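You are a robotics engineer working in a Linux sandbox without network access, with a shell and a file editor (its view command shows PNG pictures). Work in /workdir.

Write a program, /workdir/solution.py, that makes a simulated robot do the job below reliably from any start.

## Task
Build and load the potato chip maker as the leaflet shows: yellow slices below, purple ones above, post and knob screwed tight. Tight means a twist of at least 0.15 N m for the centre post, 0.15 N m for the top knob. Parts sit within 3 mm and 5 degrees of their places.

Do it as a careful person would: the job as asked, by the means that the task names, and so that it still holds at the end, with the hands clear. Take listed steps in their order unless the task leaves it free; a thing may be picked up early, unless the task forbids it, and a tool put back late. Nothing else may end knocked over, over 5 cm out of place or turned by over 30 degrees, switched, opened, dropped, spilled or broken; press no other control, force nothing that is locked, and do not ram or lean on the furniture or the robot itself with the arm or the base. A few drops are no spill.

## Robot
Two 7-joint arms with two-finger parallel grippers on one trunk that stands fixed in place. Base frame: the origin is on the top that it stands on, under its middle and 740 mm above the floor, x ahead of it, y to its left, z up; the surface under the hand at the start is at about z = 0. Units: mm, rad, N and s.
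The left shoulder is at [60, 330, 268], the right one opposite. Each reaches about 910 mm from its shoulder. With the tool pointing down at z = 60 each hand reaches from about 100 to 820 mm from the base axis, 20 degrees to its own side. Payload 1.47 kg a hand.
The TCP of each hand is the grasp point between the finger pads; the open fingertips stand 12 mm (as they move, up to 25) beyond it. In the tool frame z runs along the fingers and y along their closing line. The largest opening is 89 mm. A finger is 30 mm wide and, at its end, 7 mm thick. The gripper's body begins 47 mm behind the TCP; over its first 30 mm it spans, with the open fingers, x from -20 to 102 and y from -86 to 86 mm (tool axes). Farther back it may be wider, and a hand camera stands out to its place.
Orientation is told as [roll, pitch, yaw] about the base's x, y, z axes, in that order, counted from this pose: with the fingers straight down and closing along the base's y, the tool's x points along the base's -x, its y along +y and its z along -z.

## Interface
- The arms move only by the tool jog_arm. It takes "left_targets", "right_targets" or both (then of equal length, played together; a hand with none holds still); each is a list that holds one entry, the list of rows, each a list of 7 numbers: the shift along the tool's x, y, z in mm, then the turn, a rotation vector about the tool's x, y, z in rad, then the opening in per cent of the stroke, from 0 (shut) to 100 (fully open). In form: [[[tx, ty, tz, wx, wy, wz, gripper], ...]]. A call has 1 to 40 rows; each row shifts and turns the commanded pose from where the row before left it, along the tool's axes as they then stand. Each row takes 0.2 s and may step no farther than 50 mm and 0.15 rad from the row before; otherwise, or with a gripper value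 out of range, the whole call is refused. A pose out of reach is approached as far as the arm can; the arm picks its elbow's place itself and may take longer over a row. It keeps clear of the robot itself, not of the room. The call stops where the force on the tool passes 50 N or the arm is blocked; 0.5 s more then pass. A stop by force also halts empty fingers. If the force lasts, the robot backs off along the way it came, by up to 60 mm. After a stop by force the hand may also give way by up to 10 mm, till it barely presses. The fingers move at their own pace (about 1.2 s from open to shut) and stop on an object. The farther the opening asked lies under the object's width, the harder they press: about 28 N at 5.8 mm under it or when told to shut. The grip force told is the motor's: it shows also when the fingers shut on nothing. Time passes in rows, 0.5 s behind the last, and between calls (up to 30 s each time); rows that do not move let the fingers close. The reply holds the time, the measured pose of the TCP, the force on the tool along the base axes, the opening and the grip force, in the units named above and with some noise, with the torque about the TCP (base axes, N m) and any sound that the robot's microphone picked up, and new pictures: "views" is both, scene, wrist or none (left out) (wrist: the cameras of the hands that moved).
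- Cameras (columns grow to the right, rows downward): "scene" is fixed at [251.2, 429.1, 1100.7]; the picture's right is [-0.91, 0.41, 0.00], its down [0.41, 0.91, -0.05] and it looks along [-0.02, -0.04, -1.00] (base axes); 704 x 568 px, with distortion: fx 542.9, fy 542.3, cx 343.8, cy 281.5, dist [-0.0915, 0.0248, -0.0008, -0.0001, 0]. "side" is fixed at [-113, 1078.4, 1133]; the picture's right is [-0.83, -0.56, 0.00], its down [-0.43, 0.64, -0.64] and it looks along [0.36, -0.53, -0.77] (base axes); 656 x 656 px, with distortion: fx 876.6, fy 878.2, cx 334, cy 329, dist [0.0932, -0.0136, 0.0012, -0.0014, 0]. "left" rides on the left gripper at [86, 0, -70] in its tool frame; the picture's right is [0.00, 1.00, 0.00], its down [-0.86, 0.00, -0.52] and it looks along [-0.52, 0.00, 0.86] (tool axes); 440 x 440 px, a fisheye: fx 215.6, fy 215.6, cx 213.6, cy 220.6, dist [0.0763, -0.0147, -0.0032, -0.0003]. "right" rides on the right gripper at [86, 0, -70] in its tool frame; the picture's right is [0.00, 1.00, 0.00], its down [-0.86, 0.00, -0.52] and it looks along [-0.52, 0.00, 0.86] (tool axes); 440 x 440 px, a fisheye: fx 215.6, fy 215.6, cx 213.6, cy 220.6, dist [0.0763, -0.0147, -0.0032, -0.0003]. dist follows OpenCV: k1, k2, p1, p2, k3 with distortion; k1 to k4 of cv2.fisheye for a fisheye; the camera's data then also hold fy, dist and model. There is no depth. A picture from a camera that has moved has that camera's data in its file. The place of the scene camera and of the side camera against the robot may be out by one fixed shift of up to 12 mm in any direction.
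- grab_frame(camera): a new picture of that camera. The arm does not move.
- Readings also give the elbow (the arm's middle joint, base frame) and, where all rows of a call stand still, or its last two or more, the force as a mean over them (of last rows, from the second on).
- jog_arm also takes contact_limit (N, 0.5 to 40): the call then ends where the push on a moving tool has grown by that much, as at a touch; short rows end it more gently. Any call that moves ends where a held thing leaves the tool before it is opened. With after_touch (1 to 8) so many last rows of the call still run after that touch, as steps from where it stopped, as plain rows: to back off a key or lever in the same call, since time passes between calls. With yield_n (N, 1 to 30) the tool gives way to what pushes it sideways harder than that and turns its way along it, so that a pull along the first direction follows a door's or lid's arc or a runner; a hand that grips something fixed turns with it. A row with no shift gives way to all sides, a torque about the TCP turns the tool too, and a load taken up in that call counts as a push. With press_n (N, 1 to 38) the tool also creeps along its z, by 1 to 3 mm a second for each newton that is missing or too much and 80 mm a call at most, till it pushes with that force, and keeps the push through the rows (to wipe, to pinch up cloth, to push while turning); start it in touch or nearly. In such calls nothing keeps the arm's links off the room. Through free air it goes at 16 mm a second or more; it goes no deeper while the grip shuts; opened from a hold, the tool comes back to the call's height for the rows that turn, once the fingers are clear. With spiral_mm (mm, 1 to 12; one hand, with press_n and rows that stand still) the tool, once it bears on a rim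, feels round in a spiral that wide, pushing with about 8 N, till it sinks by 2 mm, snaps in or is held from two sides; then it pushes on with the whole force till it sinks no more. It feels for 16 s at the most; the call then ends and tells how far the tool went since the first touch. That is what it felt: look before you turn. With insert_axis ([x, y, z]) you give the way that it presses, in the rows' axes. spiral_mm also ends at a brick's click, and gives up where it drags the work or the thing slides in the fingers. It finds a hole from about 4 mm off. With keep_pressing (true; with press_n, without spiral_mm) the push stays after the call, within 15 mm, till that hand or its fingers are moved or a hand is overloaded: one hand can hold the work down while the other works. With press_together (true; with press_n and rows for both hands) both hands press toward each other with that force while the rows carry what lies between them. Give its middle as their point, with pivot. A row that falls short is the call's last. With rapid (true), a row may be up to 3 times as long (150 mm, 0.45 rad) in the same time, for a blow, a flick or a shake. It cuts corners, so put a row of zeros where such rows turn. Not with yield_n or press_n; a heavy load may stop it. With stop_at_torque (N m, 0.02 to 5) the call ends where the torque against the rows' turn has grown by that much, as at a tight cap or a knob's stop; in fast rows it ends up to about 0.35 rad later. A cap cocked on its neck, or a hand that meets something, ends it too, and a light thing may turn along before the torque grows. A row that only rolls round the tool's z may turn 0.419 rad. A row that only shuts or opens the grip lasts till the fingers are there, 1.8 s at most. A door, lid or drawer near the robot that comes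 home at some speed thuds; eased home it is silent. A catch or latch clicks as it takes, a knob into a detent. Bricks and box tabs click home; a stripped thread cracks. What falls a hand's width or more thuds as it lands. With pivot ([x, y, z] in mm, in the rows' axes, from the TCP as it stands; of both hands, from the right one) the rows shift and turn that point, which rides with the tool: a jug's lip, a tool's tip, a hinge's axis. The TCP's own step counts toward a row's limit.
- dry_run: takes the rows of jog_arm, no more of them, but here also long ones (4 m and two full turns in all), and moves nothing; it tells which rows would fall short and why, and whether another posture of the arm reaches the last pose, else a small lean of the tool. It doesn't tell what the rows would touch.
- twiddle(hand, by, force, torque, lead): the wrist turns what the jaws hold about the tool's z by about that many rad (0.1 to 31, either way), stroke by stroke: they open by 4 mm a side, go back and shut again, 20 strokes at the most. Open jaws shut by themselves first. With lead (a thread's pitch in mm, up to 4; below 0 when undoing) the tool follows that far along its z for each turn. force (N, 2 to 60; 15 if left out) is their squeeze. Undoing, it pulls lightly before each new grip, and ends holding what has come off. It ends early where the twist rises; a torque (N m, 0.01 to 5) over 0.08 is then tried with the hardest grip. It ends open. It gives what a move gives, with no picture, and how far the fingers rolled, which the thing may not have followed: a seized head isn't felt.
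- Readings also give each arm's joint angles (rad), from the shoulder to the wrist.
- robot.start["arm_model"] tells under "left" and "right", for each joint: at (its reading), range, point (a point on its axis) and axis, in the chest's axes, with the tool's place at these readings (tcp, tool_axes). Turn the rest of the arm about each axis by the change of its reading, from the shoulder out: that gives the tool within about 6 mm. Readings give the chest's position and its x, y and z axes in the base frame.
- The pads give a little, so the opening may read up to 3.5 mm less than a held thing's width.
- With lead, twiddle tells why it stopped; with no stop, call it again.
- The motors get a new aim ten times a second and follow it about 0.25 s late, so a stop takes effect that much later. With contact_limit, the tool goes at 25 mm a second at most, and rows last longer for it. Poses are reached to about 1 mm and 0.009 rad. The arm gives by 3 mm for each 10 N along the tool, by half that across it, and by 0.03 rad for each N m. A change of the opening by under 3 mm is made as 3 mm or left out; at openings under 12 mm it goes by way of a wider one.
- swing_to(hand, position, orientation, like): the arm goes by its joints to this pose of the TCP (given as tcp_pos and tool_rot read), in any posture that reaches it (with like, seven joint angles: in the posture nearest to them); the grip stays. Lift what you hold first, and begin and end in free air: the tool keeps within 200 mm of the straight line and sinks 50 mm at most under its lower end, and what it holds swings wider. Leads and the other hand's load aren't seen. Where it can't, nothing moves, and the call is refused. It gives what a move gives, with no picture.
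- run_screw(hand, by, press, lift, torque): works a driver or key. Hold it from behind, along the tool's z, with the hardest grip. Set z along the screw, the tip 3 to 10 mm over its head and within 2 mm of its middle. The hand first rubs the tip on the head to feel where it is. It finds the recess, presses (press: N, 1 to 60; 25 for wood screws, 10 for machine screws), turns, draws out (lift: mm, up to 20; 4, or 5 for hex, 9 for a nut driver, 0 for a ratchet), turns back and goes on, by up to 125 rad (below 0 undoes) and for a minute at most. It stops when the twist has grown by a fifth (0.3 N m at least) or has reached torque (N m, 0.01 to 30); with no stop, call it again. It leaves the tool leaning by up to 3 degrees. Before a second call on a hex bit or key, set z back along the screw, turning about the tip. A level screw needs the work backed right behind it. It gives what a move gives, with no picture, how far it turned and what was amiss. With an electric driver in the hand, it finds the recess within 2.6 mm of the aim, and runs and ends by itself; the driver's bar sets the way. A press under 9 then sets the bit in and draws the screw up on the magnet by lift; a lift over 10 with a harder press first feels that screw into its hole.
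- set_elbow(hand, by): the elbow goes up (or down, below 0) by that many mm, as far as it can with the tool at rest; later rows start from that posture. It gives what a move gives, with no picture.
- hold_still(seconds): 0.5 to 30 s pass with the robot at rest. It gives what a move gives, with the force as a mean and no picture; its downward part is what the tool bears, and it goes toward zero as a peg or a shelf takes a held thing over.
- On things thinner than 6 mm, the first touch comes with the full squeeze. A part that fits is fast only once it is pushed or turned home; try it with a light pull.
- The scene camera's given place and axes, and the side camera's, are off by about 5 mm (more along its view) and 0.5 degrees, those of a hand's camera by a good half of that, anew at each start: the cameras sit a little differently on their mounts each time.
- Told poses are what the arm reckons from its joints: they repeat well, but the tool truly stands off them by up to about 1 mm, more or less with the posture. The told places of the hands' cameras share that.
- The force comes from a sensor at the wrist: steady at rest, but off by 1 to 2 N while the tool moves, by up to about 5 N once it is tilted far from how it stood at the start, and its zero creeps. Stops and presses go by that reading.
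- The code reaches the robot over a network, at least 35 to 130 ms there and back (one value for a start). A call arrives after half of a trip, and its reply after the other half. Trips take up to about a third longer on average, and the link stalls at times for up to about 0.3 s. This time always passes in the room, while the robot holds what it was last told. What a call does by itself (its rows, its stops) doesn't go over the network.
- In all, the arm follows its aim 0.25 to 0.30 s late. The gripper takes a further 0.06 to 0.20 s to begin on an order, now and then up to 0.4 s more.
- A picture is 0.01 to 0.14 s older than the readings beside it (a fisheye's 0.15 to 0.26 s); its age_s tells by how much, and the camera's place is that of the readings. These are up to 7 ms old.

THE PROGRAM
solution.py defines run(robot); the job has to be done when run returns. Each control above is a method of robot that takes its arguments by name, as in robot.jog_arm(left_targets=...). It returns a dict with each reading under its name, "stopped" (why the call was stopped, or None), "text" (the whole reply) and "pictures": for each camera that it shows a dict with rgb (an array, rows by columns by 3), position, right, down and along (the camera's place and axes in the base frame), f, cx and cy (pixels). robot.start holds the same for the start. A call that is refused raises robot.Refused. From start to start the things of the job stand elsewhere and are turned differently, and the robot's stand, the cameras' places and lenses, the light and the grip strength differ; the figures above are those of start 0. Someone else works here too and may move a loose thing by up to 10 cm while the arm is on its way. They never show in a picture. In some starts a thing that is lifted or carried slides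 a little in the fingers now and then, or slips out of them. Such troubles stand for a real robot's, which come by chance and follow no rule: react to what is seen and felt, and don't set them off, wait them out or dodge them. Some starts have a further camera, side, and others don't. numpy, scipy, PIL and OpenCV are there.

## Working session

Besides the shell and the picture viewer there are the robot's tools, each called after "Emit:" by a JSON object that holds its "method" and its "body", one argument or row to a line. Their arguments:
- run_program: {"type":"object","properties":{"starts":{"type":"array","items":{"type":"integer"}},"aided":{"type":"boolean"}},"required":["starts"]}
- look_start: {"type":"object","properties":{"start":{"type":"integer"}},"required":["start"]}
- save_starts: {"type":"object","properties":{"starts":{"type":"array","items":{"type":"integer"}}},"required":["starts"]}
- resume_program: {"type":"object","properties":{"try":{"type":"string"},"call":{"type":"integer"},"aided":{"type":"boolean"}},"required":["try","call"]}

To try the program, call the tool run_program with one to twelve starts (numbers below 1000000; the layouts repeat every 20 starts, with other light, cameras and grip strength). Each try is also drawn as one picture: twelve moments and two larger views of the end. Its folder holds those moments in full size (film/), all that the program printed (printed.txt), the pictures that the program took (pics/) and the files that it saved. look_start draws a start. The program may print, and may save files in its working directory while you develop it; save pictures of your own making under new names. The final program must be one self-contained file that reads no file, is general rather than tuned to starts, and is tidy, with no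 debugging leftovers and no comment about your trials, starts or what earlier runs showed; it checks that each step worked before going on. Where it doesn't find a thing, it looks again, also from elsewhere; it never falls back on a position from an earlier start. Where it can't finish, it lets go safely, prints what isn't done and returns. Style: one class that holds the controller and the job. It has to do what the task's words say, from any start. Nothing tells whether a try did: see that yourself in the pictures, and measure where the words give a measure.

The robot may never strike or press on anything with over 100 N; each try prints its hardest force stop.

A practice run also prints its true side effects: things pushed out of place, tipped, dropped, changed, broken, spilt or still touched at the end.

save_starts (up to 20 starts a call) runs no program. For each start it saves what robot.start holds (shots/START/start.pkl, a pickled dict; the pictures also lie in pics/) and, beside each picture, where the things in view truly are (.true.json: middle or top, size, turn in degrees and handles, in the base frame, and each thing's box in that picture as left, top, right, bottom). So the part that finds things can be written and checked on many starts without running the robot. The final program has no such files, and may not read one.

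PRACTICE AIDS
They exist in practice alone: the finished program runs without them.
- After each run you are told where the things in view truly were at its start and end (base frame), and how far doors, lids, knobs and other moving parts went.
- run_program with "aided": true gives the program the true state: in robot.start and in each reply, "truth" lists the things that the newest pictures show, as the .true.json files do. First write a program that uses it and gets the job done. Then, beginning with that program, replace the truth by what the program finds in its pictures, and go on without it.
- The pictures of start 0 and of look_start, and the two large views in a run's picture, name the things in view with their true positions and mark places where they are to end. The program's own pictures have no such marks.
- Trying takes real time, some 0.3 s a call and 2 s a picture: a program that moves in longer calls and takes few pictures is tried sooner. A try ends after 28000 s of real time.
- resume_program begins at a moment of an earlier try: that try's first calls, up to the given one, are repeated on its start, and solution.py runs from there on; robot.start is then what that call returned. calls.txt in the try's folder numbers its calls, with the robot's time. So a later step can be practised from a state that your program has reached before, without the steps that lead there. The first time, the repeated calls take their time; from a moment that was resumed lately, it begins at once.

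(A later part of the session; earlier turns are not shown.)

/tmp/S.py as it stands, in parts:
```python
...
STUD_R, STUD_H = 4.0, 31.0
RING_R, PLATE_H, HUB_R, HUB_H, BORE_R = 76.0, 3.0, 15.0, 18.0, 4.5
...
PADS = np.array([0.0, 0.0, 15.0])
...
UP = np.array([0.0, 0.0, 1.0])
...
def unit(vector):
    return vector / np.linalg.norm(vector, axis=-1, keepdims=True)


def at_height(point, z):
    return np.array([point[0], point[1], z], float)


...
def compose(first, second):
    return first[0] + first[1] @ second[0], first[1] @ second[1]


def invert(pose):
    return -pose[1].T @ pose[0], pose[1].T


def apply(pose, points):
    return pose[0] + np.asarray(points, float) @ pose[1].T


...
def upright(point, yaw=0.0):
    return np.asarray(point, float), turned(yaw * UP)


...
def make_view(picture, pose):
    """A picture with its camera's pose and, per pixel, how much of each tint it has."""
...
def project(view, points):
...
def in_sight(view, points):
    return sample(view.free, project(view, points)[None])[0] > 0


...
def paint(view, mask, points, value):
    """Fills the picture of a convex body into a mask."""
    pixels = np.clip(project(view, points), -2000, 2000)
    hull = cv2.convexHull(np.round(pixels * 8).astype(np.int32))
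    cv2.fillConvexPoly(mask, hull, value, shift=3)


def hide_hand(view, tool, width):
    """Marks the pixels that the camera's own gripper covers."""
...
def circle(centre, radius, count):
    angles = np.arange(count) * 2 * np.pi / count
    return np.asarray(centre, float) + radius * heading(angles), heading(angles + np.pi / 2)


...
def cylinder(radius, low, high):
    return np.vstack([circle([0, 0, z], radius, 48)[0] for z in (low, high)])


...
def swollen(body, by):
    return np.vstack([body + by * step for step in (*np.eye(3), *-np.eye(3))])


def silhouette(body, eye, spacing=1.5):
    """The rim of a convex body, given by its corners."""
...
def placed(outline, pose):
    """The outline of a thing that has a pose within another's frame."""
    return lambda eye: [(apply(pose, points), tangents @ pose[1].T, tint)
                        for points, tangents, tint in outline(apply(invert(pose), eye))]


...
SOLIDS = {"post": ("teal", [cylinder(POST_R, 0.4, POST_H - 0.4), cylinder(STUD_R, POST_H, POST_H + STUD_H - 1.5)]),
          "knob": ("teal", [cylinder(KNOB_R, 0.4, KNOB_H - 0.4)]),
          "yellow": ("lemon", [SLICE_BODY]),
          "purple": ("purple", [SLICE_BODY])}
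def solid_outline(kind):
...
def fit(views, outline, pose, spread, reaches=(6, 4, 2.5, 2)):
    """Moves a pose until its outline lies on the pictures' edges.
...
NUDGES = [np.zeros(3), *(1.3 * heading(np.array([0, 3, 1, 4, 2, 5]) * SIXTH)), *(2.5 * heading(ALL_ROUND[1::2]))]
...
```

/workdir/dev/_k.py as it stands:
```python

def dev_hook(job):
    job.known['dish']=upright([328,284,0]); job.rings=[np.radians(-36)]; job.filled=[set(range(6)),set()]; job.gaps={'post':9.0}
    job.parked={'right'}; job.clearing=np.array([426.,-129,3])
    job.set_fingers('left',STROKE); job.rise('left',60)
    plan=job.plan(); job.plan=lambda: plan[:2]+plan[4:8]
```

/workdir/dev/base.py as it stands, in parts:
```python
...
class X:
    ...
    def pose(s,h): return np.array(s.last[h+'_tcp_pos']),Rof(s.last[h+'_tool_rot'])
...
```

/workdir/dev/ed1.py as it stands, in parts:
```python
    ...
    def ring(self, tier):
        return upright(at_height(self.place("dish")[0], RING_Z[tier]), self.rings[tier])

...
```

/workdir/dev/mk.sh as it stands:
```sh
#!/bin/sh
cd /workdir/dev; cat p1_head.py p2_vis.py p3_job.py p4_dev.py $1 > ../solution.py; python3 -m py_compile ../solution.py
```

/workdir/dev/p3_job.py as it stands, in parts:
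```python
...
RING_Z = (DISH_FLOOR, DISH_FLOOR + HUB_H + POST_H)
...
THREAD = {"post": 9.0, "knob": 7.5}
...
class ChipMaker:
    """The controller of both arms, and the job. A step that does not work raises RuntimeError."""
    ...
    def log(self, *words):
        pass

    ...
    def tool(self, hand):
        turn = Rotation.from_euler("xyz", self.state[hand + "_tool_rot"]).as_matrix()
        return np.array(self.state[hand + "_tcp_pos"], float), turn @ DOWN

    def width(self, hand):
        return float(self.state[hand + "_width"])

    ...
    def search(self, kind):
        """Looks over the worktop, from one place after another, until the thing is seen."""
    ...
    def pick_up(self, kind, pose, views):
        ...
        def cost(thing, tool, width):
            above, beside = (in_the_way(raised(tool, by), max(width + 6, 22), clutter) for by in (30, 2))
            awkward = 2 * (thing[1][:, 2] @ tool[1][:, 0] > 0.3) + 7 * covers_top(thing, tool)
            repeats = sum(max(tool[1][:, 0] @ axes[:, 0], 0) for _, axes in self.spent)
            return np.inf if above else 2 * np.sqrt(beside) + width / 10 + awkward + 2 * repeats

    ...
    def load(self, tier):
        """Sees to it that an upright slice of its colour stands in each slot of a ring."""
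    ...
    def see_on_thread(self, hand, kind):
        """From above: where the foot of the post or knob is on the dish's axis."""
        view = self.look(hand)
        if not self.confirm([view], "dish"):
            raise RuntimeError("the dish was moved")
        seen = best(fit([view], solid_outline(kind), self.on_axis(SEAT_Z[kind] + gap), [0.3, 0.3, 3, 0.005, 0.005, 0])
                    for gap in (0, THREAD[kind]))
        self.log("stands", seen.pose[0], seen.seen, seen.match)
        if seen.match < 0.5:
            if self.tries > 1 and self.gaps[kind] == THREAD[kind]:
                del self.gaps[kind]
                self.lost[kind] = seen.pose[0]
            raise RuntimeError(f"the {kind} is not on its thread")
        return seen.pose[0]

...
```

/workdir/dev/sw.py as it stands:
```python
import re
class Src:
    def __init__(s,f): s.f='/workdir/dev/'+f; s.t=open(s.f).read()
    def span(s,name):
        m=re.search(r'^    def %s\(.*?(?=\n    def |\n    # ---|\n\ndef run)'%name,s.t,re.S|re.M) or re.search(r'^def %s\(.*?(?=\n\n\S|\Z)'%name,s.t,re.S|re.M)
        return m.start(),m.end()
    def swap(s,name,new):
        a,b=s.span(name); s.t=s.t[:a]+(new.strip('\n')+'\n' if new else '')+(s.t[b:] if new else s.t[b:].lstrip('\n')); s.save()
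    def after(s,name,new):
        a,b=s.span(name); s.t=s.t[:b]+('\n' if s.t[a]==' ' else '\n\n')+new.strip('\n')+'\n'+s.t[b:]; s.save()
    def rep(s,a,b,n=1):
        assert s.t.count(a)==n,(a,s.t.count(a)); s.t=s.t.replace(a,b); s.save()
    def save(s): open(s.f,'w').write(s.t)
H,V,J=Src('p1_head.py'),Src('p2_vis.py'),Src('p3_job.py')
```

View /workdir/runs/054_start412/film.png

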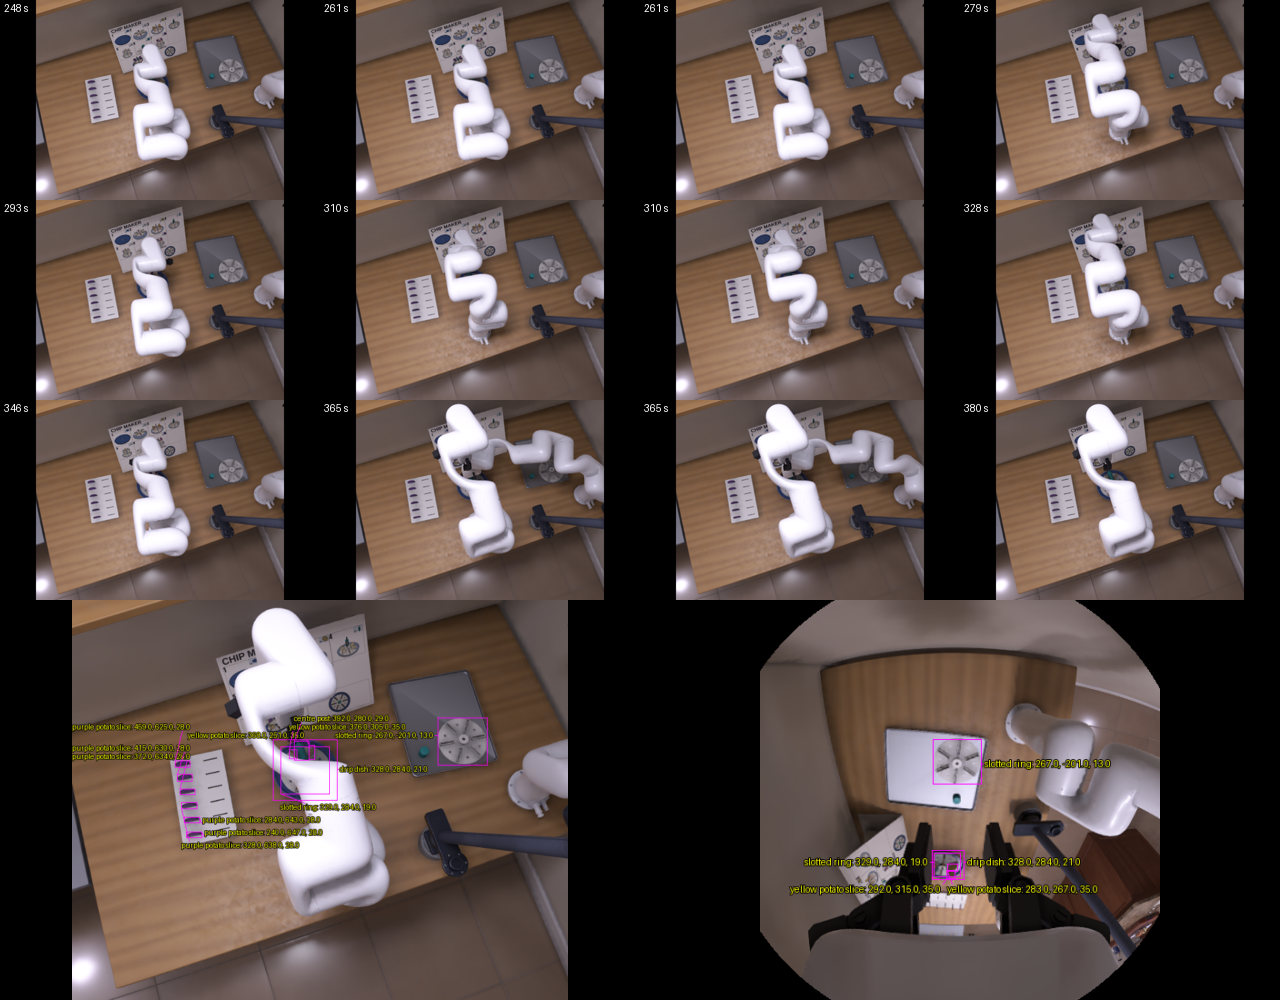

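```bash
cd /workdir; python3 - <<'E'
import json,glob,numpy as np
for d in sorted(glob.glob('shots/*'),key=lambda s:int(s.split('/')[1])):
    n=int(d.split('/')[1])
    if n>=20 and n!=412: continue
    T={}
    for f in glob.glob(d+'/pics/*.true.json'):
        j=json.load(open(f)); j=j if isinstance(j,list) else j.get('things')
        for t in j: T[t['name']]=t
    l=[t for k,t in T.items() if 'leaflet' in k]
    print(n,T['drip dish']['centre'] if 'drip dish' in T else None,[{k:v for k,v in t.items() if k in('centre','size','yaw','tilt','foot_top_z')} for t in l])
print(open('runs/054_start412/pics/236_left.json').read()[:200])
E
python3 - <<'E'
from PIL import Image
im=Image.open('/workdir/runs/054_start412/pics/236_left.png').convert('RGB').resize((660,660),Image.LANCZOS); b=Image.open('/workdir/runs/054_start412/film/05_310s.png').convert('RGB')
W=Image.new('RGB',(660+b.width,max(660,b.height))); W.paste(im,(0,0)); W.paste(b,(660,0)); W.save('/workdir/v/post412c.png')
E
```

```text
0 [322.0, 311.0, 21.0] []
1 [347.0, 353.0, 21.0] []
2 [326.0, -33.0, 21.0] []
3 [284.0, 331.0, 21.0] []
4 [342.0, 1.0, 21.0] []
5 [281.0, 147.0, 21.0] []
6 [289.0, -122.0, 21.0] []
7 [338.0, -75.0, 21.0] []
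8 [330.0, -1.0, 21.0] []
9 [357.0, 194.0, 21.0] []
10 [288.0, 358.0, 21.0] []
11 [340.0, 137.0, 21.0] []
12 [328.0, 284.0, 21.0] []
13 [332.0, 117.0, 21.0] []
14 [328.0, 3.0, 21.0] []
15 [348.0, 321.0, 21.0] []
16 [286.0, 307.0, 21.0] []
17 [362.0, -145.0, 21.0] []
18 [343.0, 99.0, 21.0] []
19 [324.0, 249.0, 21.0] []
412 [328.0, 284.0, 21.0] []
{"position": [514.3, 281.7, 139.1], "right": [0.013, -0.9999, 0.0016], "down": [-0.7014, -0.008, 0.7127], "along": [-0.7126, -0.0104, -0.7014], "f": 215.6, "cx": 213.6, "cy": 220.6, "fy": 215.6, "dist
```

View /workdir/v/post412c.png

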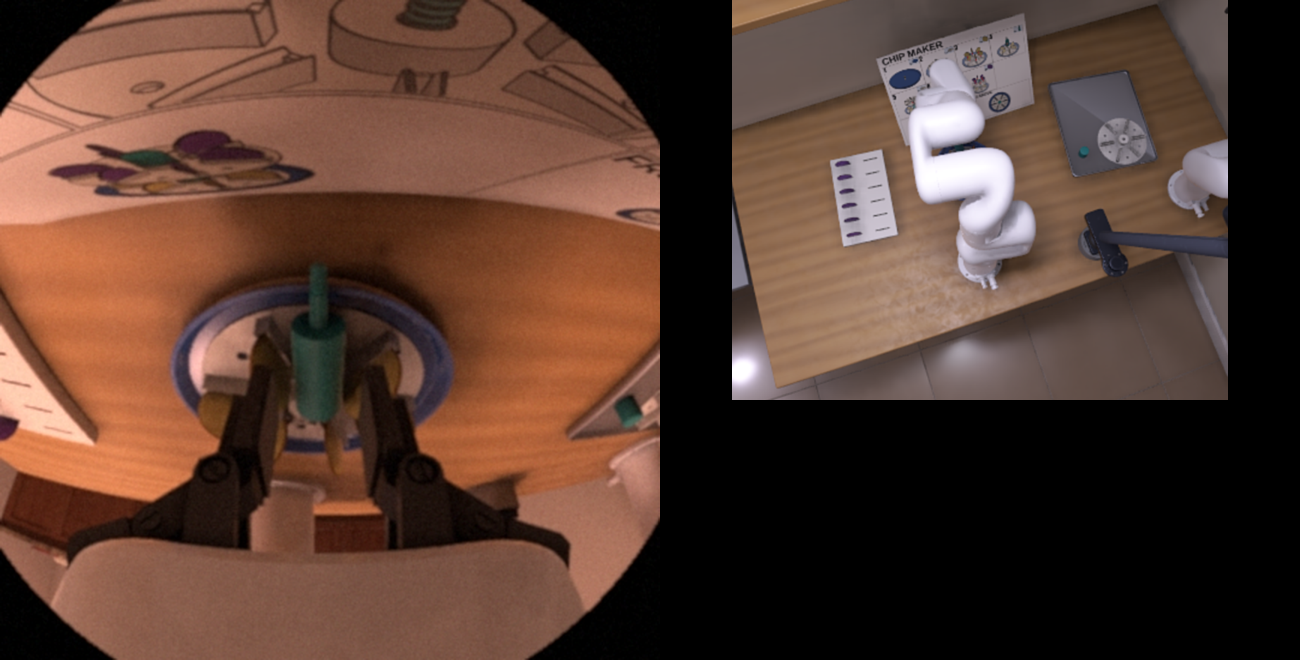

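```bash
cd /workdir/dev; python3 - <<'E'
from sw import *
J.rep('''            repeats = sum(max(tool[1][:, 0] @ axes[:, 0], 0) for _, axes in self.spent)
''','''            repeats = sum(np.interp(tool[1][:, 0] @ axes[:, 0], [0, 0.97, 1], [0, 2, 6]) for _, axes in self.spent)
''')
J.rep('awkward + 2 * repeats','awkward + repeats')
J.rep('7 * covers_top','5 * covers_top')
E
./mk.sh _k.py
```

```text
(no output)
```

Emit:
{"method": "resume_program", "body": {
  "try": "051_start412",
  "call": 178,
  "aided": true
}}

```text
start 412: the program ran to its end; ended at 417 s after 101 calls; force stops 0; side effects: none; picture: runs/055_start412/film.png
truly, at the start (base frame, mm): drip dish middle [328.0, 284.0, 21.0], turned 170.0 degrees; slotted ring middle [267.0, -201.0, 13.0], turned -97.0 degrees; yellow potato slice middle [232.0, 568.0, 28.0], turned -96.0 degrees; yellow potato slice middle [276.0, 563.0, 28.0], turned -96.0 degrees; yellow potato slice middle [320.0, 559.0, 28.0], turned -96.0 degrees; yellow potato slice middle [364.0, 554.0, 28.0], turned -96.0 degrees; yellow potato slice middle [407.0, 550.0, 28.0], turned -96.0 degrees; yellow potato slice middle [451.0, 546.0, 28.0], turned -96.0 degrees; slotted ring middle [426.0, -129.0, 13.0], turned -97.0 degrees; purple potato slice middle [240.0, 647.0, 28.0], turned -96.0 degrees; purple potato slice middle [284.0, 643.0, 28.0], turned -96.0 degrees; purple potato slice middle [328.0, 638.0, 28.0], turned -96.0 degrees; purple potato slice middle [372.0, 634.0, 28.0], turned -96.0 degrees; purple potato slice middle [415.0, 630.0, 28.0], turned -96.0 degrees; purple potato slice middle [459.0, 625.0, 28.0], turned -96.0 degrees; centre post middle [426.0, -260.0, 49.0], turned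 83.0 degrees
truly, at the end (base frame, mm): drip dish middle [328.0, 284.0, 21.0], turned 170.0 degrees; slotted ring middle [267.0, -201.0, 13.0], turned -97.0 degrees; yellow potato slice middle [368.0, 252.0, 35.0], turned 141.0 degrees; yellow potato slice middle [376.0, 305.0, 35.0], turned -160.0 degrees; yellow potato slice middle [337.0, 334.0, 35.0], turned -100.0 degrees; yellow potato slice middle [321.0, 234.0, 35.0], turned 80.0 degrees; yellow potato slice middle [283.0, 267.0, 35.0], turned -159.0 degrees; yellow potato slice middle [292.0, 315.0, 35.0], turned 141.0 degrees; slotted ring middle [329.0, 284.0, 19.0], turned -39.0 degrees; purple potato slice middle [240.0, 647.0, 28.0], turned -96.0 degrees; purple potato slice middle [284.0, 643.0, 28.0], turned -96.0 degrees; purple potato slice middle [328.0, 638.0, 28.0], turned -96.0 degrees; purple potato slice middle [372.0, 634.0, 28.0], turned -96.0 degrees; purple potato slice middle [415.0, 630.0, 28.0], turned -96.0 degrees; purple potato slice middle [459.0, 625.0, 28.0], turned -96.0 degrees; centre post middle [397.0, -127.0, 49.0], turned 154.0 degrees
Setback: the post is not on its thread.
Setback: the post is not on its thread.
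Setback: the post is not on its thread.
Setback: the fingers met something on their way round the post.
Setback: the post had to be laid aside for a better grip.
Setback: it found no way there; nothing moved.
Setback: it found no way there; nothing moved.
Not done: screwing the centre post tight, checking the yellow slices, putting the upper ring on, screwing the top knob tight.
```

```bash
cd /workdir; cp dev/final_v2.py solution.py; grep -vE "stroke|stopped in row" $(ls -d runs/* | tail -1)/log.txt | cut -c1-170 | tail -n +17 | head -120
```

```text
[13 263.3] STEP screw_on post
[19 273.9] stray post [328.11 284.2    0.  ] [(array([347.6, 279.3,  36.7]), 101, 0.82, np.float32(0.78)), (array([428.7, 284.5,  10.3]), 64, 0.94, np.float32(0.48))]
[22 281.0] pick left 26.6 9.66 [-0.08 -0.01  0.31] 0.85 yaw -3.13 slant 0.25
[26 284.6] pick down 39.55 [ -8.08   0.44 -33.59] [-0.4, -0.3, 0.3]
[26 284.6] SETBACK the fingers met something on their way round the post
[27 286.0] STEP screw_on post
[34 297.8] stray post [347.62 279.27   0.  ] [(array([347.7, 279.1,  36.1]), 100, 0.82, np.float32(0.78))]
[37 304.3] pick left 26.6 15.12 [-0.17  0.1   0.69] 0.82 yaw -3.12 slant 0.0
[44 313.2] pick down 2.37 [ 0.03 -0.22  2.63] [-0.3, -0.1, 0.8]
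[45 314.8] width 26.8 27.0 [0.2, -0.5, 1.1]
[47 316.9] in hand post [-0.8 -0.1  0.7] [-0.2 -0.4 -0. ] 0.79 0.55
[52 328.9] lower 9.05 0.0 [ 0.04 -0.48 -9.05]
[54 332.1] SETBACK the post had to be laid aside for a better grip
[55 333.4] STEP screw_on post
[62 346.0] stray post [ 400. -129.    0.] [(array([ 396.7, -126.8,   16.7]), 91, 1.0, np.float32(0.77)), (array([ 423. , -127.3,   20.9]), 114, 1.0, np.float32(0.44))]
[65 355.2] pick left 26.6 2.66 [-0.   -0.05  0.1 ] 0.89 yaw 0.01 slant 0.0
[69 363.7] pick down 0.53 [-0.19 -0.42  4.47] [0.0, -0.1, 0.4]
[70 365.1] width 26.8 27.9 [0.0, -0.4, 0.7]
[72 367.2] in hand post [-0.   0.1 -0.5] [-0.  -0.2 -0. ] 0.63 0.87
[75 374.5] in hand post [ 0.3  0.  -1. ] [-0.  -0.4 -0. ] 0.64 0.95
[82 387.1] meet -0.79 [-0.37  0.07 -0.16] [-0.047, -0.532, -0.009, 2.41, 0.801, 1.393, 1.311] [0.705, -0.096, 0.127, 2.051, 0.82, 0.723, 1.906] 
[83 388.7] width 26.4 28.1 [1.0, -1.0, -1.2]
[89] REFUSED swing_to it found no way there; nothing moved
[89 396.0] SETBACK it found no way there; nothing moved
[89 396.0] STEP screw_on post
[90] REFUSED swing_to it found no way there; nothing moved
[90 396.0] SETBACK it found no way there; nothing moved
[91 398.0] STEP put_back
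[95 406.3] lower 48.79 0.0 [  0.35  -0.21 -48.79]
[97 409.4] STEP park left
[97 409.4] STEP park right
cpu 8
```

```bash
cd /workdir/dev; python3 - <<'E'
from sw import *
J.rep('''            if self.tries > 1 and self.gaps[kind] == THREAD[kind]:''','''            if seen.match < 0.15 + 0.2 * self.tries and self.gaps[kind] == THREAD[kind]:''')
E
./mk.sh _k.py
```

```text
(no output)
```

Emit:
{"method": "resume_program", "body": {
  "try": "051_start412",
  "call": 178,
  "aided": true
}}

```text
start 412: the program ran to its end; ended at 850 s after 366 calls; force stops 0; side effects: none; picture: runs/056_start412/film.png
truly, at the start (base frame, mm): drip dish middle [328.0, 284.0, 21.0], turned 170.0 degrees; slotted ring middle [267.0, -201.0, 13.0], turned -97.0 degrees; yellow potato slice middle [232.0, 568.0, 28.0], turned -96.0 degrees; yellow potato slice middle [276.0, 563.0, 28.0], turned -96.0 degrees; yellow potato slice middle [320.0, 559.0, 28.0], turned -96.0 degrees; yellow potato slice middle [364.0, 554.0, 28.0], turned -96.0 degrees; yellow potato slice middle [407.0, 550.0, 28.0], turned -96.0 degrees; yellow potato slice middle [451.0, 546.0, 28.0], turned -96.0 degrees; slotted ring middle [426.0, -129.0, 13.0], turned -97.0 degrees; purple potato slice middle [240.0, 647.0, 28.0], turned -96.0 degrees; purple potato slice middle [284.0, 643.0, 28.0], turned -96.0 degrees; purple potato slice middle [328.0, 638.0, 28.0], turned -96.0 degrees; purple potato slice middle [372.0, 634.0, 28.0], turned -96.0 degrees; purple potato slice middle [415.0, 630.0, 28.0], turned -96.0 degrees; purple potato slice middle [459.0, 625.0, 28.0], turned -96.0 degrees; centre post middle [426.0, -260.0, 49.0], turned 83.0 degrees
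truly, at the end (base frame, mm): drip dish middle [327.0, 283.0, 21.0], turned 170.0 degrees; slotted ring middle [328.0, 282.0, 95.0], turned -39.0 degrees; yellow potato slice middle [367.0, 249.0, 35.0], turned 140.0 degrees; yellow potato slice middle [377.0, 298.0, 35.0], turned -159.0 degrees; yellow potato slice middle [337.0, 332.0, 35.0], turned -101.0 degrees; yellow potato slice middle [320.0, 233.0, 35.0], turned 80.0 degrees; yellow potato slice middle [282.0, 266.0, 35.0], turned -160.0 degrees; yellow potato slice middle [291.0, 314.0, 35.0], turned 140.0 degrees; slotted ring middle [328.0, 283.0, 19.0], turned -40.0 degrees; purple potato slice middle [240.0, 647.0, 28.0], turned -96.0 degrees; purple potato slice middle [284.0, 643.0, 28.0], turned -96.0 degrees; purple potato slice middle [328.0, 638.0, 28.0], turned -96.0 degrees; purple potato slice middle [372.0, 634.0, 28.0], turned -96.0 degrees; purple potato slice middle [415.0, 630.0, 28.0], turned -96.0 degrees; purple potato slice middle [459.0, 625.0, 28.0], turned -96.0 degrees; centre post middle [327.0, 283.0, 72.0], turned 172.0 degrees
Setback: the post is not on its thread.
Setback: the fingers met something on their way round the post.
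Setback: the post had to be laid aside for a better grip.
Setback: it found no way there; nothing moved.
Setback: it found no way there; nothing moved.
```

```bash
cd /workdir; cp dev/final_v2.py solution.py; grep -E "SETBACK|REFUSED|tip |slip on|in hand|STEP|leans|pick " $(ls -d runs/* | tail -1)/log.txt | cut -c1-170 | head -120
```

```text
[2 251.4] STEP calibrate left
[3 252.2] STEP calibrate right
[4 253.1] STEP screw_on post
[6 255.5] SETBACK the post is not on its thread
[7 256.9] STEP screw_on post
[16 273.7] pick left 26.6 9.66 [-0.1   0.01  0.5 ] 0.84 yaw -3.13 slant 0.25
[19 276.6] pick down 38.97 [ -8.36   0.09 -32.93] [-0.1, -0.5, 0.0]
[19 276.6] SETBACK the fingers met something on their way round the post
[20 278.0] STEP screw_on post
[30 296.0] pick left 26.6 15.66 [-0.04  0.05  0.37] 0.79 yaw -3.13 slant 0.0
[33 301.8] pick down 2.94 [-0.1  -0.15  2.06] [0.2, -0.4, 0.4]
[36 305.5] in hand post [-1.4 -0.1  1.1] [-0.1 -0.5 -0. ] 0.8 0.78
[43 322.7] SETBACK the post had to be laid aside for a better grip
[44 324.1] STEP screw_on post
[54 345.7] pick left 26.6 2.66 [-0.02 -0.09  0.25] 0.9 yaw 0.02 slant 0.0
[57 351.6] pick down -0.74 [ 0.38 -0.06  5.74] [0.1, -0.1, 0.3]
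[60 355.0] in hand post [ 0.2 -0.  -0.6] [ 0.  -0.3 -0. ] 0.61 0.92
[63 361.7] in hand post [ 0.5 -0.  -1.1] [ 0.  -0.5  0. ] 0.61 0.94
[77] REFUSED swing_to it found no way there; nothing moved
[77 383.3] SETBACK it found no way there; nothing moved
[77 383.3] STEP screw_on post
[78] REFUSED swing_to it found no way there; nothing moved
[78 383.3] SETBACK it found no way there; nothing moved
[79 386.0] STEP screw_on post
[82 391.5] in hand post [-1.8  0.1  0.5] [-0.   1.9 -0. ] 0.71 0.87
[85 397.8] tip post 0.1 [0.1, -0.1, 0.5]
[88 400.4] in hand post [-1.9  0.1  0.6] [-0.   2.2  0. ] 0.71 0.88
[94 408.9] slip on post -0.2 [ 0.6  -0.27  0.2 ] [0.3, 0.1, 0.3]
[165 537.4] STEP load 0
[169 543.3] leans [-0.004, 0.1, -0.004, -0.013, 0.004, 0.017]
[187 564.5] leans [-0.004, -0.009, -0.009, -0.022, 0.009, 0.017]
[187 564.5] STEP put_ring 1
[204 588.6] in hand ring [0.  0.2 0. ] [ 0.3 -0.1 -0.2] 0.72 0.88
[207 594.5] tip ring 0.38 [-0.3, 0.0, 0.7]
[210 597.0] in hand ring [-0.   0.1 -0.1] [ 0.2 -0.4 -0.1] 0.72 0.88
[213 602.9] slip on ring 0.1 [ 0.42 -0.17 -0.1 ] [-0.2, 0.1, 0.6]
[218 608.7] leans [None, None, None, None, None, None]
[218 608.7] STEP screw_on knob
[233 629.0] in hand knob [-0.  -0.  -0.5] [-0.  -0.3  0. ] 0.45 0.74
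[236 635.5] tip knob -0.84 [0.2, -0.1, 0.4]
[239 638.0] in hand knob [ 0.3 -0.  -0.9] [ 0.  -0.3 -0. ] 0.45 0.76
[242 642.2] slip on knob 4.3 [-0.44 -0.22 -4.3 ] [0.0, -0.2, 0.5]
[245 644.5] in hand knob [ 0.2 -0.  -0.8] [ 0.  -0.1 -0. ] 0.45 0.71
[249 649.5] slip on knob 5.7 [ 0.78  0.02 -5.7 ] [0.4, -0.3, 0.4]
[252 651.8] in hand knob [ 0.1 -0.  -0.7] [ 0.  -0.4  0. ] 0.45 0.71
[259 660.0] slip on knob -0.8 [-1.09  0.02  0.8 ] [-3.7, 1.6, 1.4]
[362 845.1] STEP put_back
[362 845.1] STEP park left
[366 849.8] STEP park right
```

```bash
cd /workdir; python3 - <<'E'
import pickle,glob,numpy as np
for f in sorted(glob.glob('runs/056_start412/c*.pkl')):
    d=pickle.load(open(f,'rb'))
    T=[t for t in d['truth'] if 'yellow' in t['name']]
    o={int((np.degrees(np.arctan2(t['centre'][1]-283,t['centre'][0]-328))+70)%360//60):(int(t['centre'][0]),int(t['centre'][1]),t['tilt']) for t in T}
    if int(f[-7:-4])>60 and o: print(f[-7:-4],[o.get(k) for k in range(6)])
E
grep -E "^\[(25[0-9]|26[0-9]|27[0-9]) " runs/056_start412/log.txt | cut -c1-160
```

```text
063 [(368, 251, 8), (376, 304, 11), (337, 334, 8), (292, 315, 8), (283, 267, 8), (321, 234, 8)]
070 [(368, 251, 8), (376, 304, 11), (337, 334, 8), (292, 315, 8), (283, 267, 8), (321, 234, 8)]
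082 [(368, 251, 8), (376, 304, 11), (337, 334, 8), (292, 315, 8), (283, 267, 8), (321, 234, 8)]
088 [(368, 251, 8), (376, 304, 11), (337, 334, 8), (292, 315, 8), (283, 267, 8), (321, 234, 8)]
105 [(368, 252, 8), (376, 305, 11), (337, 335, 8), (292, 315, 8), (283, 267, 8), (321, 234, 8)]
108 [(368, 252, 8), (376, 305, 11), (337, 335, 8), (292, 315, 8), (283, 267, 8), (321, 234, 8)]
110 [(368, 252, 8), (376, 305, 11), (337, 335, 8), (292, 315, 8), (283, 267, 8), (321, 234, 8)]
165 [(368, 251, 8), (375, 304, 11), (336, 334, 8), (291, 315, 8), (282, 266, 8), (320, 234, 8)]
169 [(368, 251, 8), (375, 304, 11), (336, 334, 8), (291, 315, 8), (282, 266, 8), (320, 234, 8)]
173 [(368, 251, 8), (375, 304, 11), (336, 334, 8), (291, 315, 8), (282, 266, 8), (320, 234, 8)]
187 [(368, 251, 8), (376, 301, 8), (336, 334, 8), (291, 315, 8), (282, 266, 8), (320, 234, 8)]
190 [(368, 251, 8), (376, 301, 8), (336, 334, 8), (291, 315, 8), (282, 266, 8), (320, 234, 8)]
193 [(368, 251, 8), (376, 301, 8), (336, 334, 8), (291, 315, 8), (282, 266, 8), (320, 234, 8)]
204 [(368, 251, 8), (376, 301, 8), (336, 334, 8), (291, 315, 8), (282, 266, 8), (320, 234, 8)]
210 [(368, 251, 8), (376, 301, 8), (336, 334, 8), (291, 315, 8), (282, 266, 8), (320, 234, 8)]
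218 [(368, 251, 8), (376, 301, 8), (336, 334, 8), (291, 315, 8), (282, 266, 8), (320, 234, 8)]
221 [(368, 251, 8), (376, 301, 8), (336, 334, 8), (291, 315, 8), (282, 266, 8), (320, 234, 8)]
225 [(368, 251, 8), (376, 301, 8), (336, 334, 8), (291, 315, 8), (282, 266, 8), (320, 234, 8)]
233 [(368, 251, 8), (376, 301, 8), (336, 334, 8), (291, 315, 8), (282, 266, 8), (320, 234, 8)]
239 [(368, 251, 8), (376, 301, 8), (336, 334, 8), (291, 315, 8), (282, 266, 8), (320, 234, 8)]
245 [(368, 251, 8), (376, 301, 8), (336, 334, 8), (291, 315, 8), (282, 266, 8), (320, 234, 8)]
252 [(368, 251, 8), (376, 301, 8), (336, 334, 8), (291, 315, 8), (282, 266, 8), (320, 234, 8)]
262 [(367, 250, 8), (376, 301, 8), (336, 333, 8), (291, 314, 8), (282, 266, 8), (320, 233, 8)]
265 [(367, 250, 8), (376, 301, 8), (336, 333, 8), (291, 314, 8), (282, 266, 8), (320, 233, 8)]
267 [(367, 250, 8), (376, 301, 8), (336, 333, 8), (291, 314, 8), (282, 266, 8), (320, 233, 8)]
362 [(367, 249, 8), (377, 298, 9), (337, 332, 8), (291, 314, 8), (282, 266, 8), (320, 233, 8)]
[252 651.8] in hand knob [ 0.1 -0.  -0.7] [ 0.  -0.4  0. ] 0.45 0.71
[252 651.8] see ring 1 [328.3 284.1  86.5] 83.9 0.7 0.89
[257 657.7]   jog_arm {'stopped': "stopped in row 9 (left hand): the force on the tool changed by as much as was asked"}
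[258 658.7]   jog_arm {'stopped': "stopped in row 2 (left hand): the force on the tool changed by as much as was asked"}
[258 658.7] lower 3.8 1.6 [-1.19  0.02 -2.2 ]
[259 660.0]   jog_arm {'stopped': "stopped in row 3 (left hand): the force on the tool changed by as much as was asked"}
[259 660.0] lower 2.2 0.0 [-1.09  0.02 -2.2 ]
[259 660.0] slip on knob -0.8 [-1.09  0.02  0.8 ] [-3.7, 1.6, 1.4]
[262 664.0] confirm dish [326.3 283.1   0. ] 0.0 1.0 1.0
[262 664.0] stands [326.31 283.2  110.32] 1.0 0.77
[273 681.6] stroke 3.14 [326.67 282.83 124.6 ] [-0.6, 2.8, 0.6] [0.14, 0.21, 0.02]
```

```bash
cd /workdir/dev; cat p1_head.py p2_vis.py p3_job.py > /tmp/S.py; cat > t32.py <<'E'
exec(open('/tmp/S.py').read())
import pickle,glob,re,os
from PIL import Image
np.set_printoptions(suppress=True,precision=2,linewidth=200)
rows=[];ims=[]
def stud_outline(eye):
    return [(*silhouette(cylinder(STUD_R,HUB_H,STUD_H-1.0),eye,1.0),'teal')]
for r in sorted(glob.glob('/workdir/runs/03[5-9]*')+glob.glob('/workdir/runs/04[0-5]*')+glob.glob('/workdir/runs/056*')):
    if not os.path.exists(r+'/log.txt'): continue
    L=open(r+'/log.txt').read()
    m=re.search(r'\[(\d+) \S+\] in hand knob.*\n\[\d+ \S+\] see ring 1 \[(.*?)\]',L)
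    if not m: continue
    n=int(m[1]); ring=np.array(m[2].split(),float)
    d=pickle.load(open(f'{r}/c{n:03d}.pkl','rb'))
    T=[t for t in d.get('truth') or [] if 'post' in t['name'] or 'dish' in t['name']]
    job=ChipMaker(SimpleNamespace(start=d)); job.__dict__.update(pickle.load(open([f for f in sorted(glob.glob(r+'/s*.pkl')) if int(f.split('/s')[-1][:-4])<n][-1],'rb')))
    hand=list(d['pictures'])[0]; p=dict(d['pictures'][hand]); p['rgb']=cv2.imdecode(p['rgb'],1)
    tool=job.tool(hand); v=make_view(p,compose(tool,job.mount[hand])); hide_hand(v,tool,job.width(hand))
    k=fit([v],solid_outline('knob'),upright(at_height(ring,140)),[2,2,1,0,0,0],(8,5,3,2))
    paint(v,v.free,apply(k.pose,swollen(SOLIDS['knob'][1][0],1.0)),0)
    s=fit([v],stud_outline,upright(at_height(ring,RING_Z[1])),[1.5,1.5,0.2,0,0,0],(3,2,2))
    t=np.mean([t['centre'][:2] for t in T],0) if T else np.full(2,np.nan)
    ax=np.array([unit(tool[1][:2,0]),unit(tool[1][:2,1])]).T
    rows.append([*((ring[:2]-t)@ax),*((s.pose[0][:2]-t)@ax),s.seen,s.match])
    if len(ims)<12 and len(rows)%4==0:
        c=project(v,s.pose[0]+25*UP).astype(int); j=cv2.resize(p['rgb'][c[1]-25:c[1]+25,c[0]-25:c[0]+25],None,fx=5,fy=5,interpolation=cv2.INTER_CUBIC)
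        pts=apply(s.pose,stud_outline(apply(invert(s.pose),v.pose[0]))[0][0])
        for q,ok in zip(project(v,pts),in_sight(v,pts)): cv2.circle(j,tuple(int(x) for x in (q-c+25.5)*5),1,(255,255,0) if ok else (255,0,0),-1)
        ims.append(j)
R=np.array(rows); print(len(R),np.isfinite(R[:,0]).sum()); print('mean',np.nanmean(R,0)); print('std',np.nanstd(R,0)); print('min',np.nanmin(R,0)); print('max',np.nanmax(R,0))
ims+= [ims[0]*0]*(12-len(ims)); Image.fromarray(np.vstack([np.hstack(ims[:6]),np.hstack(ims[6:])])).save('/workdir/v/stud.png')
E
python3 t32.py
```

```text
30 30
mean [ 0.24 -0.08  0.61 -0.11  0.91  0.88]
std [1.   0.63 0.9  0.45 0.08 0.08]
min [-1.5  -1.2  -0.46 -0.86  0.67  0.73]
max [2.86 1.22 2.82 0.81 1.   1.  ]
```

View /workdir/v/stud.png

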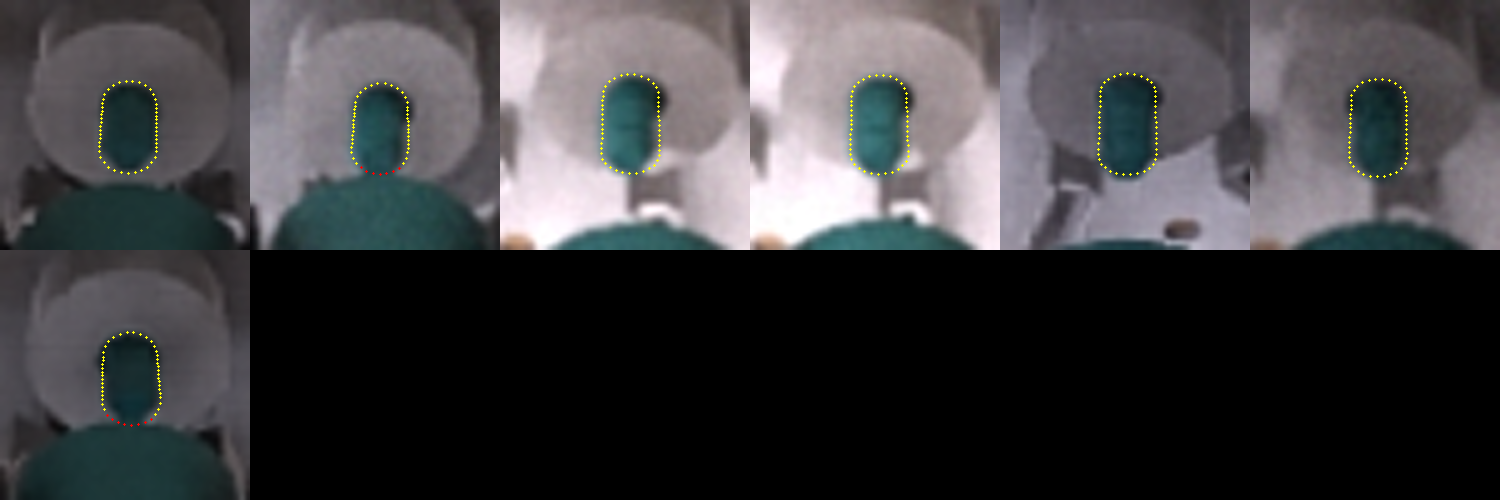

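```bash
cd /workdir/dev; cat > t33.py <<'E'
exec(open('/tmp/S.py').read())
import pickle,glob,re,os
np.set_printoptions(suppress=True,precision=2,linewidth=200)
rows=[]
def so(r,top): return lambda eye: [(*silhouette(np.vstack([cylinder(r,HUB_H,STUD_H-top),cylinder(r-top,HUB_H,STUD_H)]),eye,1.0),'teal')]
for r in sorted(glob.glob('/workdir/runs/03[5-9]*')+glob.glob('/workdir/runs/04[0-5]*')+glob.glob('/workdir/runs/056*')):
    if not os.path.exists(r+'/log.txt'): continue
    L=open(r+'/log.txt').read()
    for m in list(re.finditer(r'\[(\d+) \S+\] in hand knob \[(.*?)\].*\n\[\d+ \S+\] see ring 1 \[(.*?)\]',L))[:2]:
        n=int(m[1]); ring=np.array(m[3].split(),float); sh=np.array(m[2].split(),float)
        d=pickle.load(open(f'{r}/c{n:03d}.pkl','rb'))
        T=[t for t in d.get('truth') or [] if 'post' in t['name'] or 'dish' in t['name']]; K=[t for t in d.get('truth') or [] if 'knob' in t['name']]
        if not K or not T: continue
        job=ChipMaker(SimpleNamespace(start=d)); job.__dict__.update(pickle.load(open([f for f in sorted(glob.glob(r+'/s*.pkl')) if int(f.split('/s')[-1][:-4])<n][-1],'rb')))
        hand=list(d['pictures'])[0]; p=dict(d['pictures'][hand]); p['rgb']=cv2.imdecode(p['rgb'],1)
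        tool=job.tool(hand); v=make_view(p,compose(tool,job.mount[hand])); hide_hand(v,tool,job.width(hand))
        z=(K[0]['centre'][2]-13.5+K[0]['foot_top_z'][0]+K[0]['foot_top_z'][1]-27)/3
        k=fit([v],solid_outline('knob'),upright(at_height(ring,z)),[2,2,0,0,0,0],(6,4,3,2))
        kf=fit([v],solid_outline('knob'),k.pose,[2,2,2,0,0,0],(6,4,3,2)); held=kf.pose[0]-tool[1]@sh
        paint(v,v.free,apply(k.pose,SOLIDS['knob'][1][0]),0)
        s=fit([v],so(3.7,1.2),upright(at_height(ring,RING_Z[1])),[1.5,1.5,0,0,0,0],(3,2,2))
        t=np.mean([t['centre'][:2] for t in T],0)-K[0]['centre'][:2]
        ax=np.array([unit(tool[1][:2,0]),unit(tool[1][:2,1])]).T
        rows.append([*((ring[:2]-held[:2]-t)@ax),*((s.pose[0][:2]-k.pose[0][:2]-t)@ax),k.match,s.match,np.degrees(np.arcsin(tool[1][2,0]))]); print(r[-12:],n,np.array(rows[-1]))
R=np.array(rows); print(len(R)); print('mean',np.nanmean(R,0)); print('std',np.nanstd(R,0))
E
python3 t33.py
```

```text
0
mean nan
std nan/workdir/dev/t33.py:25: RuntimeWarning: Mean of empty slice
  R=np.array(rows); print(len(R)); print('mean',np.nanmean(R,0)); print('std',np.nanstd(R,0))
numpy/lib/_nanfunctions_impl.py:2015: RuntimeWarning: Degrees of freedom <= 0 for slice.
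  var = nanvar(a, axis=axis, dtype=dtype, out=out, ddof=ddof,
```

```bash
cd /workdir/dev; cat > t33.py <<'E'
exec(open('/tmp/S.py').read())
import pickle,glob,re,os
np.set_printoptions(suppress=True,precision=2,linewidth=200)
rows=[]
def so(r,top): return lambda eye: [(*silhouette(np.vstack([cylinder(r,HUB_H,STUD_H-top),cylinder(r-top,HUB_H,STUD_H)]),eye,1.0),'teal')]
for r in sorted(glob.glob('/workdir/runs/03[1-9]*')+glob.glob('/workdir/runs/04[0-5]*')):
    if not os.path.exists(r+'/log.txt'): continue
    L=open(r+'/log.txt').read()
    M=list(re.finditer(r'\[(\d+) \S+\] in hand knob \[([^\]]*)\][^\n]*\n\[\d+ \S+\] see ring 1 \[([^\]]*)\].*?slip on (\S+) \[([^\]]*)\]',L,re.S))
    if not M or float(M[-1][4])>10 or len(M)>13: continue
    dz=float(M[-1][4])-7.0
    for i,m in enumerate(M):
        n=int(m[1]); ring=np.array(m[3].split(),float); sh=np.array(m[2].split(),float); o=np.array(m[5].split(),float)
        d=pickle.load(open(f'{r}/c{n:03d}.pkl','rb'))
        job=ChipMaker(SimpleNamespace(start=d)); job.__dict__.update(pickle.load(open([f for f in sorted(glob.glob(r+'/s*.pkl')) if int(f.split('/s')[-1][:-4])<n][-1],'rb')))
        hand=list(d['pictures'])[0]; p=dict(d['pictures'][hand]); p['rgb']=cv2.imdecode(p['rgb'],1)
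        tool=job.tool(hand); v=make_view(p,compose(tool,job.mount[hand])); hide_hand(v,tool,job.width(hand))
        k=fit([v],solid_outline('knob'),upright(at_height(ring,140-dz)),[2,2,0,0,0,0],(6,4,3,2))
        pads=compose(tool,upright(PADS)); held=at_height(ring,140)
        for _ in range(3):
            inner=compose(invert(pads),upright(held)); kf=compose(fit([v],placed(solid_outline('knob'),inner),pads,[2,.2,2,.01,.05,0],(8,5,3,2)).pose,inner)
            held=apply(kf,15*UP)-15*UP-tool[1]@sh; held=apply(tool,apply(invert(tool),held)*[1,0,1]); held[2]=140
        paint(v,v.free,apply(k.pose,SOLIDS['knob'][1][0]),0)
        s=fit([v],so(3.7,1.2),upright(at_height(ring,RING_Z[1])),[1.5,1.5,0,0,0,0],(3,2,2))
        ax=np.array([unit(tool[1][:2,0]),unit(tool[1][:2,1])]).T
        actual=(NUDGES[i]+tool[1]@o)[:2]@ax; pred=((s.pose[0]-k.pose[0])-(ring-held))[:2]@ax
        rows.append([i==len(M)-1,*actual,*pred,k.match,s.match,dz,len(M)])
        if len(M)>1: print(r[-12:],i,'actual',actual,'pred',pred,'miss',round(np.linalg.norm(actual-pred),1),'OK' if i==len(M)-1 else '')
R=np.array(rows); S=R[R[:,0]==1]; F=R[R[:,0]==0]
print(len(S),'successes: new miss',np.sort(np.linalg.norm(S[:,1:3]-S[:,3:5],axis=1)).round(1),'mean',(S[:,1:3]-S[:,3:5]).mean(0))
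print('old miss',np.sort(np.linalg.norm(S[:,1:3],axis=1)).round(1))
print(len(F),'failures: new miss',np.sort(np.linalg.norm(F[:,1:3]-F[:,3:5],axis=1)).round(1)); print('old miss',np.sort(np.linalg.norm(F[:,1:3],axis=1)).round(1)); print(R[:,5:8].min(0),R[:,5:8].max(0))
E
python3 t33.py
```

```text
031_start243 0 actual [ 0.83 -0.47] pred [0.2  0.41] miss 1.1 
031_start243 1 actual [ 2.26 -0.13] pred [-0.29  0.09] miss 2.6 
031_start243 2 actual [-1.34 -0.01] pred [-0.11  0.17] miss 1.2 OK
031_start249 0 actual [0.81 0.24] pred [-0.06  0.2 ] miss 0.9 
031_start249 1 actual [ 1.59 -0.11] pred [-0.39  0.19] miss 2.0 
031_start249 2 actual [-0.71  0.08] pred [1.17 0.18] miss 1.9 
031_start249 3 actual [-0.01 -0.77] pred [1.23 0.19] miss 1.6 
031_start249 4 actual [0.35 1.21] pred [0.64 0.39] miss 0.9 
031_start249 5 actual [-2.04 -0.3 ] pred [-0.2   0.22] miss 1.9 OK
037_start100 0 actual [-0.41  0.11] pred [0.37 0.74] miss 1.0 
037_start100 1 actual [ 1.23 -0.01] pred [-0.31  0.92] miss 1.8 
037_start100 2 actual [-2.01 -0.49] pred [-0.88  1.14] miss 2.0 OK
037_start103 0 actual [-0.24 -0.33] pred [2.01 0.01] miss 2.3 
037_start103 1 actual [ 2.01 -0.37] pred [0.15 0.22] miss 1.9 
037_start103 2 actual [-1.44 -0.28] pred [0.23 0.22] miss 1.7 OK
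043_start100 0 actual [-0.28 -0.05] pred [-1.77  0.73] miss 1.7 
043_start100 1 actual [1.88 0.25] pred [-0.45  0.01] miss 2.3 
043_start100 2 actual [-0.46  0.33] pred [-0.05 -0.55] miss 1.0 
043_start100 3 actual [-0.22 -0.7 ] pred [-0.58 -0.42] miss 0.5 OK
043_start103 0 actual [-0.22 -0.58] pred [ 1.4  -0.19] miss 1.7 
043_start103 1 actual [ 0.71 -0.36] pred [ 0.73 -0.08] miss 0.3 
043_start103 2 actual [-1.06 -0.46] pred [-0.03 -0.2 ] miss 1.1 OK
044_start212 0 actual [-0.62  0.24] pred [1.53 0.04] miss 2.2 
044_start212 1 actual [ 1.26 -0.06] pred [1.61 0.29] miss 0.5 
044_start212 2 actual [-1.58  0.  ] pred [0.54 0.59] miss 2.2 
044_start212 3 actual [ 0.63 -0.49] pred [ 1.94 -0.02] miss 1.4 
044_start212 4 actual [-0.46  1.13] pred [0.68 0.27] miss 1.4 
044_start212 5 actual [-1.26 -1.62] pred [0.39 0.39] miss 2.6 OK
044_start215 0 actual [-0.31  0.56] pred [0.2  0.86] miss 0.6 
044_start215 1 actual [ 2.21 -0.38] pred [0.43 0.52] miss 2.0 
044_start215 2 actual [-2.44 -0.83] pred [0.68 0.35] miss 3.3 OK
044_start219 0 actual [-0.36 -0.34] pred [0.81 0.11] miss 1.3 
044_start219 1 actual [ 1.02 -1.29] pred [ 1.37 -0.03] miss 1.3 
044_start219 2 actual [-0.95  0.68] pred [ 0.45 -0.11] miss 1.6 
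044_start219 3 actual [ 0.05 -1.03] pred [ 0.76 -0.15] miss 1.1 
044_start219 4 actual [0.16 0.52] pred [0.48 0.11] miss 0.5 
044_start219 5 actual [-1.49 -0.32] pred [1.48 0.01] miss 3.0 OK
045_start210 0 actual [-0.19  0.28] pred [0.83 0.06] miss 1.0 
045_start210 1 actual [1.11 0.27] pred [0.55 0.05] miss 0.6 
045_start210 2 actual [-0.96 -0.75] pred [0.96 0.09] miss 2.1 OK
045_start213 0 actual [ 0.04 -0.03] pred [0.32 0.25] miss 0.4 
045_start213 1 actual [ 1.56 -0.5 ] pred [0.08 0.22] miss 1.6 
045_start213 2 actual [-1.9   0.31] pred [0.55 0.18] miss 2.5 OK
39 successes: new miss [0.4 0.5 0.5 0.6 0.7 0.7 0.7 0.8 0.8 1.1 1.2 1.2 1.4 1.5 1.5 1.5 1.6 1.6 1.7 1.7 1.7 1.7 1.9 1.9 1.9 2.  2.1 2.1 2.1 2.3 2.4 2.5 2.5 2.5 2.6 2.7 3.  3.3 4.8] mean [-1.6 -0.3]
old miss [0.1 0.2 0.2 0.3 0.3 0.4 0.4 0.4 0.5 0.5 0.6 0.7 0.7 0.7 0.8 0.8 0.8 0.9 0.9 0.9 0.9 1.  1.  1.1 1.2 1.2 1.2 1.2 1.2 1.3 1.3 1.3 1.5 1.5 1.9 2.1 2.1 2.1 2.6]
32 failures: new miss [0.3 0.4 0.5 0.5 0.6 0.6 0.9 0.9 1.  1.  1.  1.1 1.1 1.3 1.3 1.4 1.4 1.6 1.6 1.6 1.7 1.7 1.8 1.9 1.9 2.  2.  2.2 2.2 2.3 2.3 2.6]
old miss [0.1 0.3 0.3 0.4 0.4 0.5 0.5 0.6 0.6 0.6 0.7 0.7 0.8 0.8 0.8 0.8 1.  1.  1.1 1.2 1.2 1.2 1.3 1.3 1.6 1.6 1.6 1.6 1.9 2.  2.2 2.3]
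[ 0.38  0.7  -1.8 ] [1.   1.   2.39]
```

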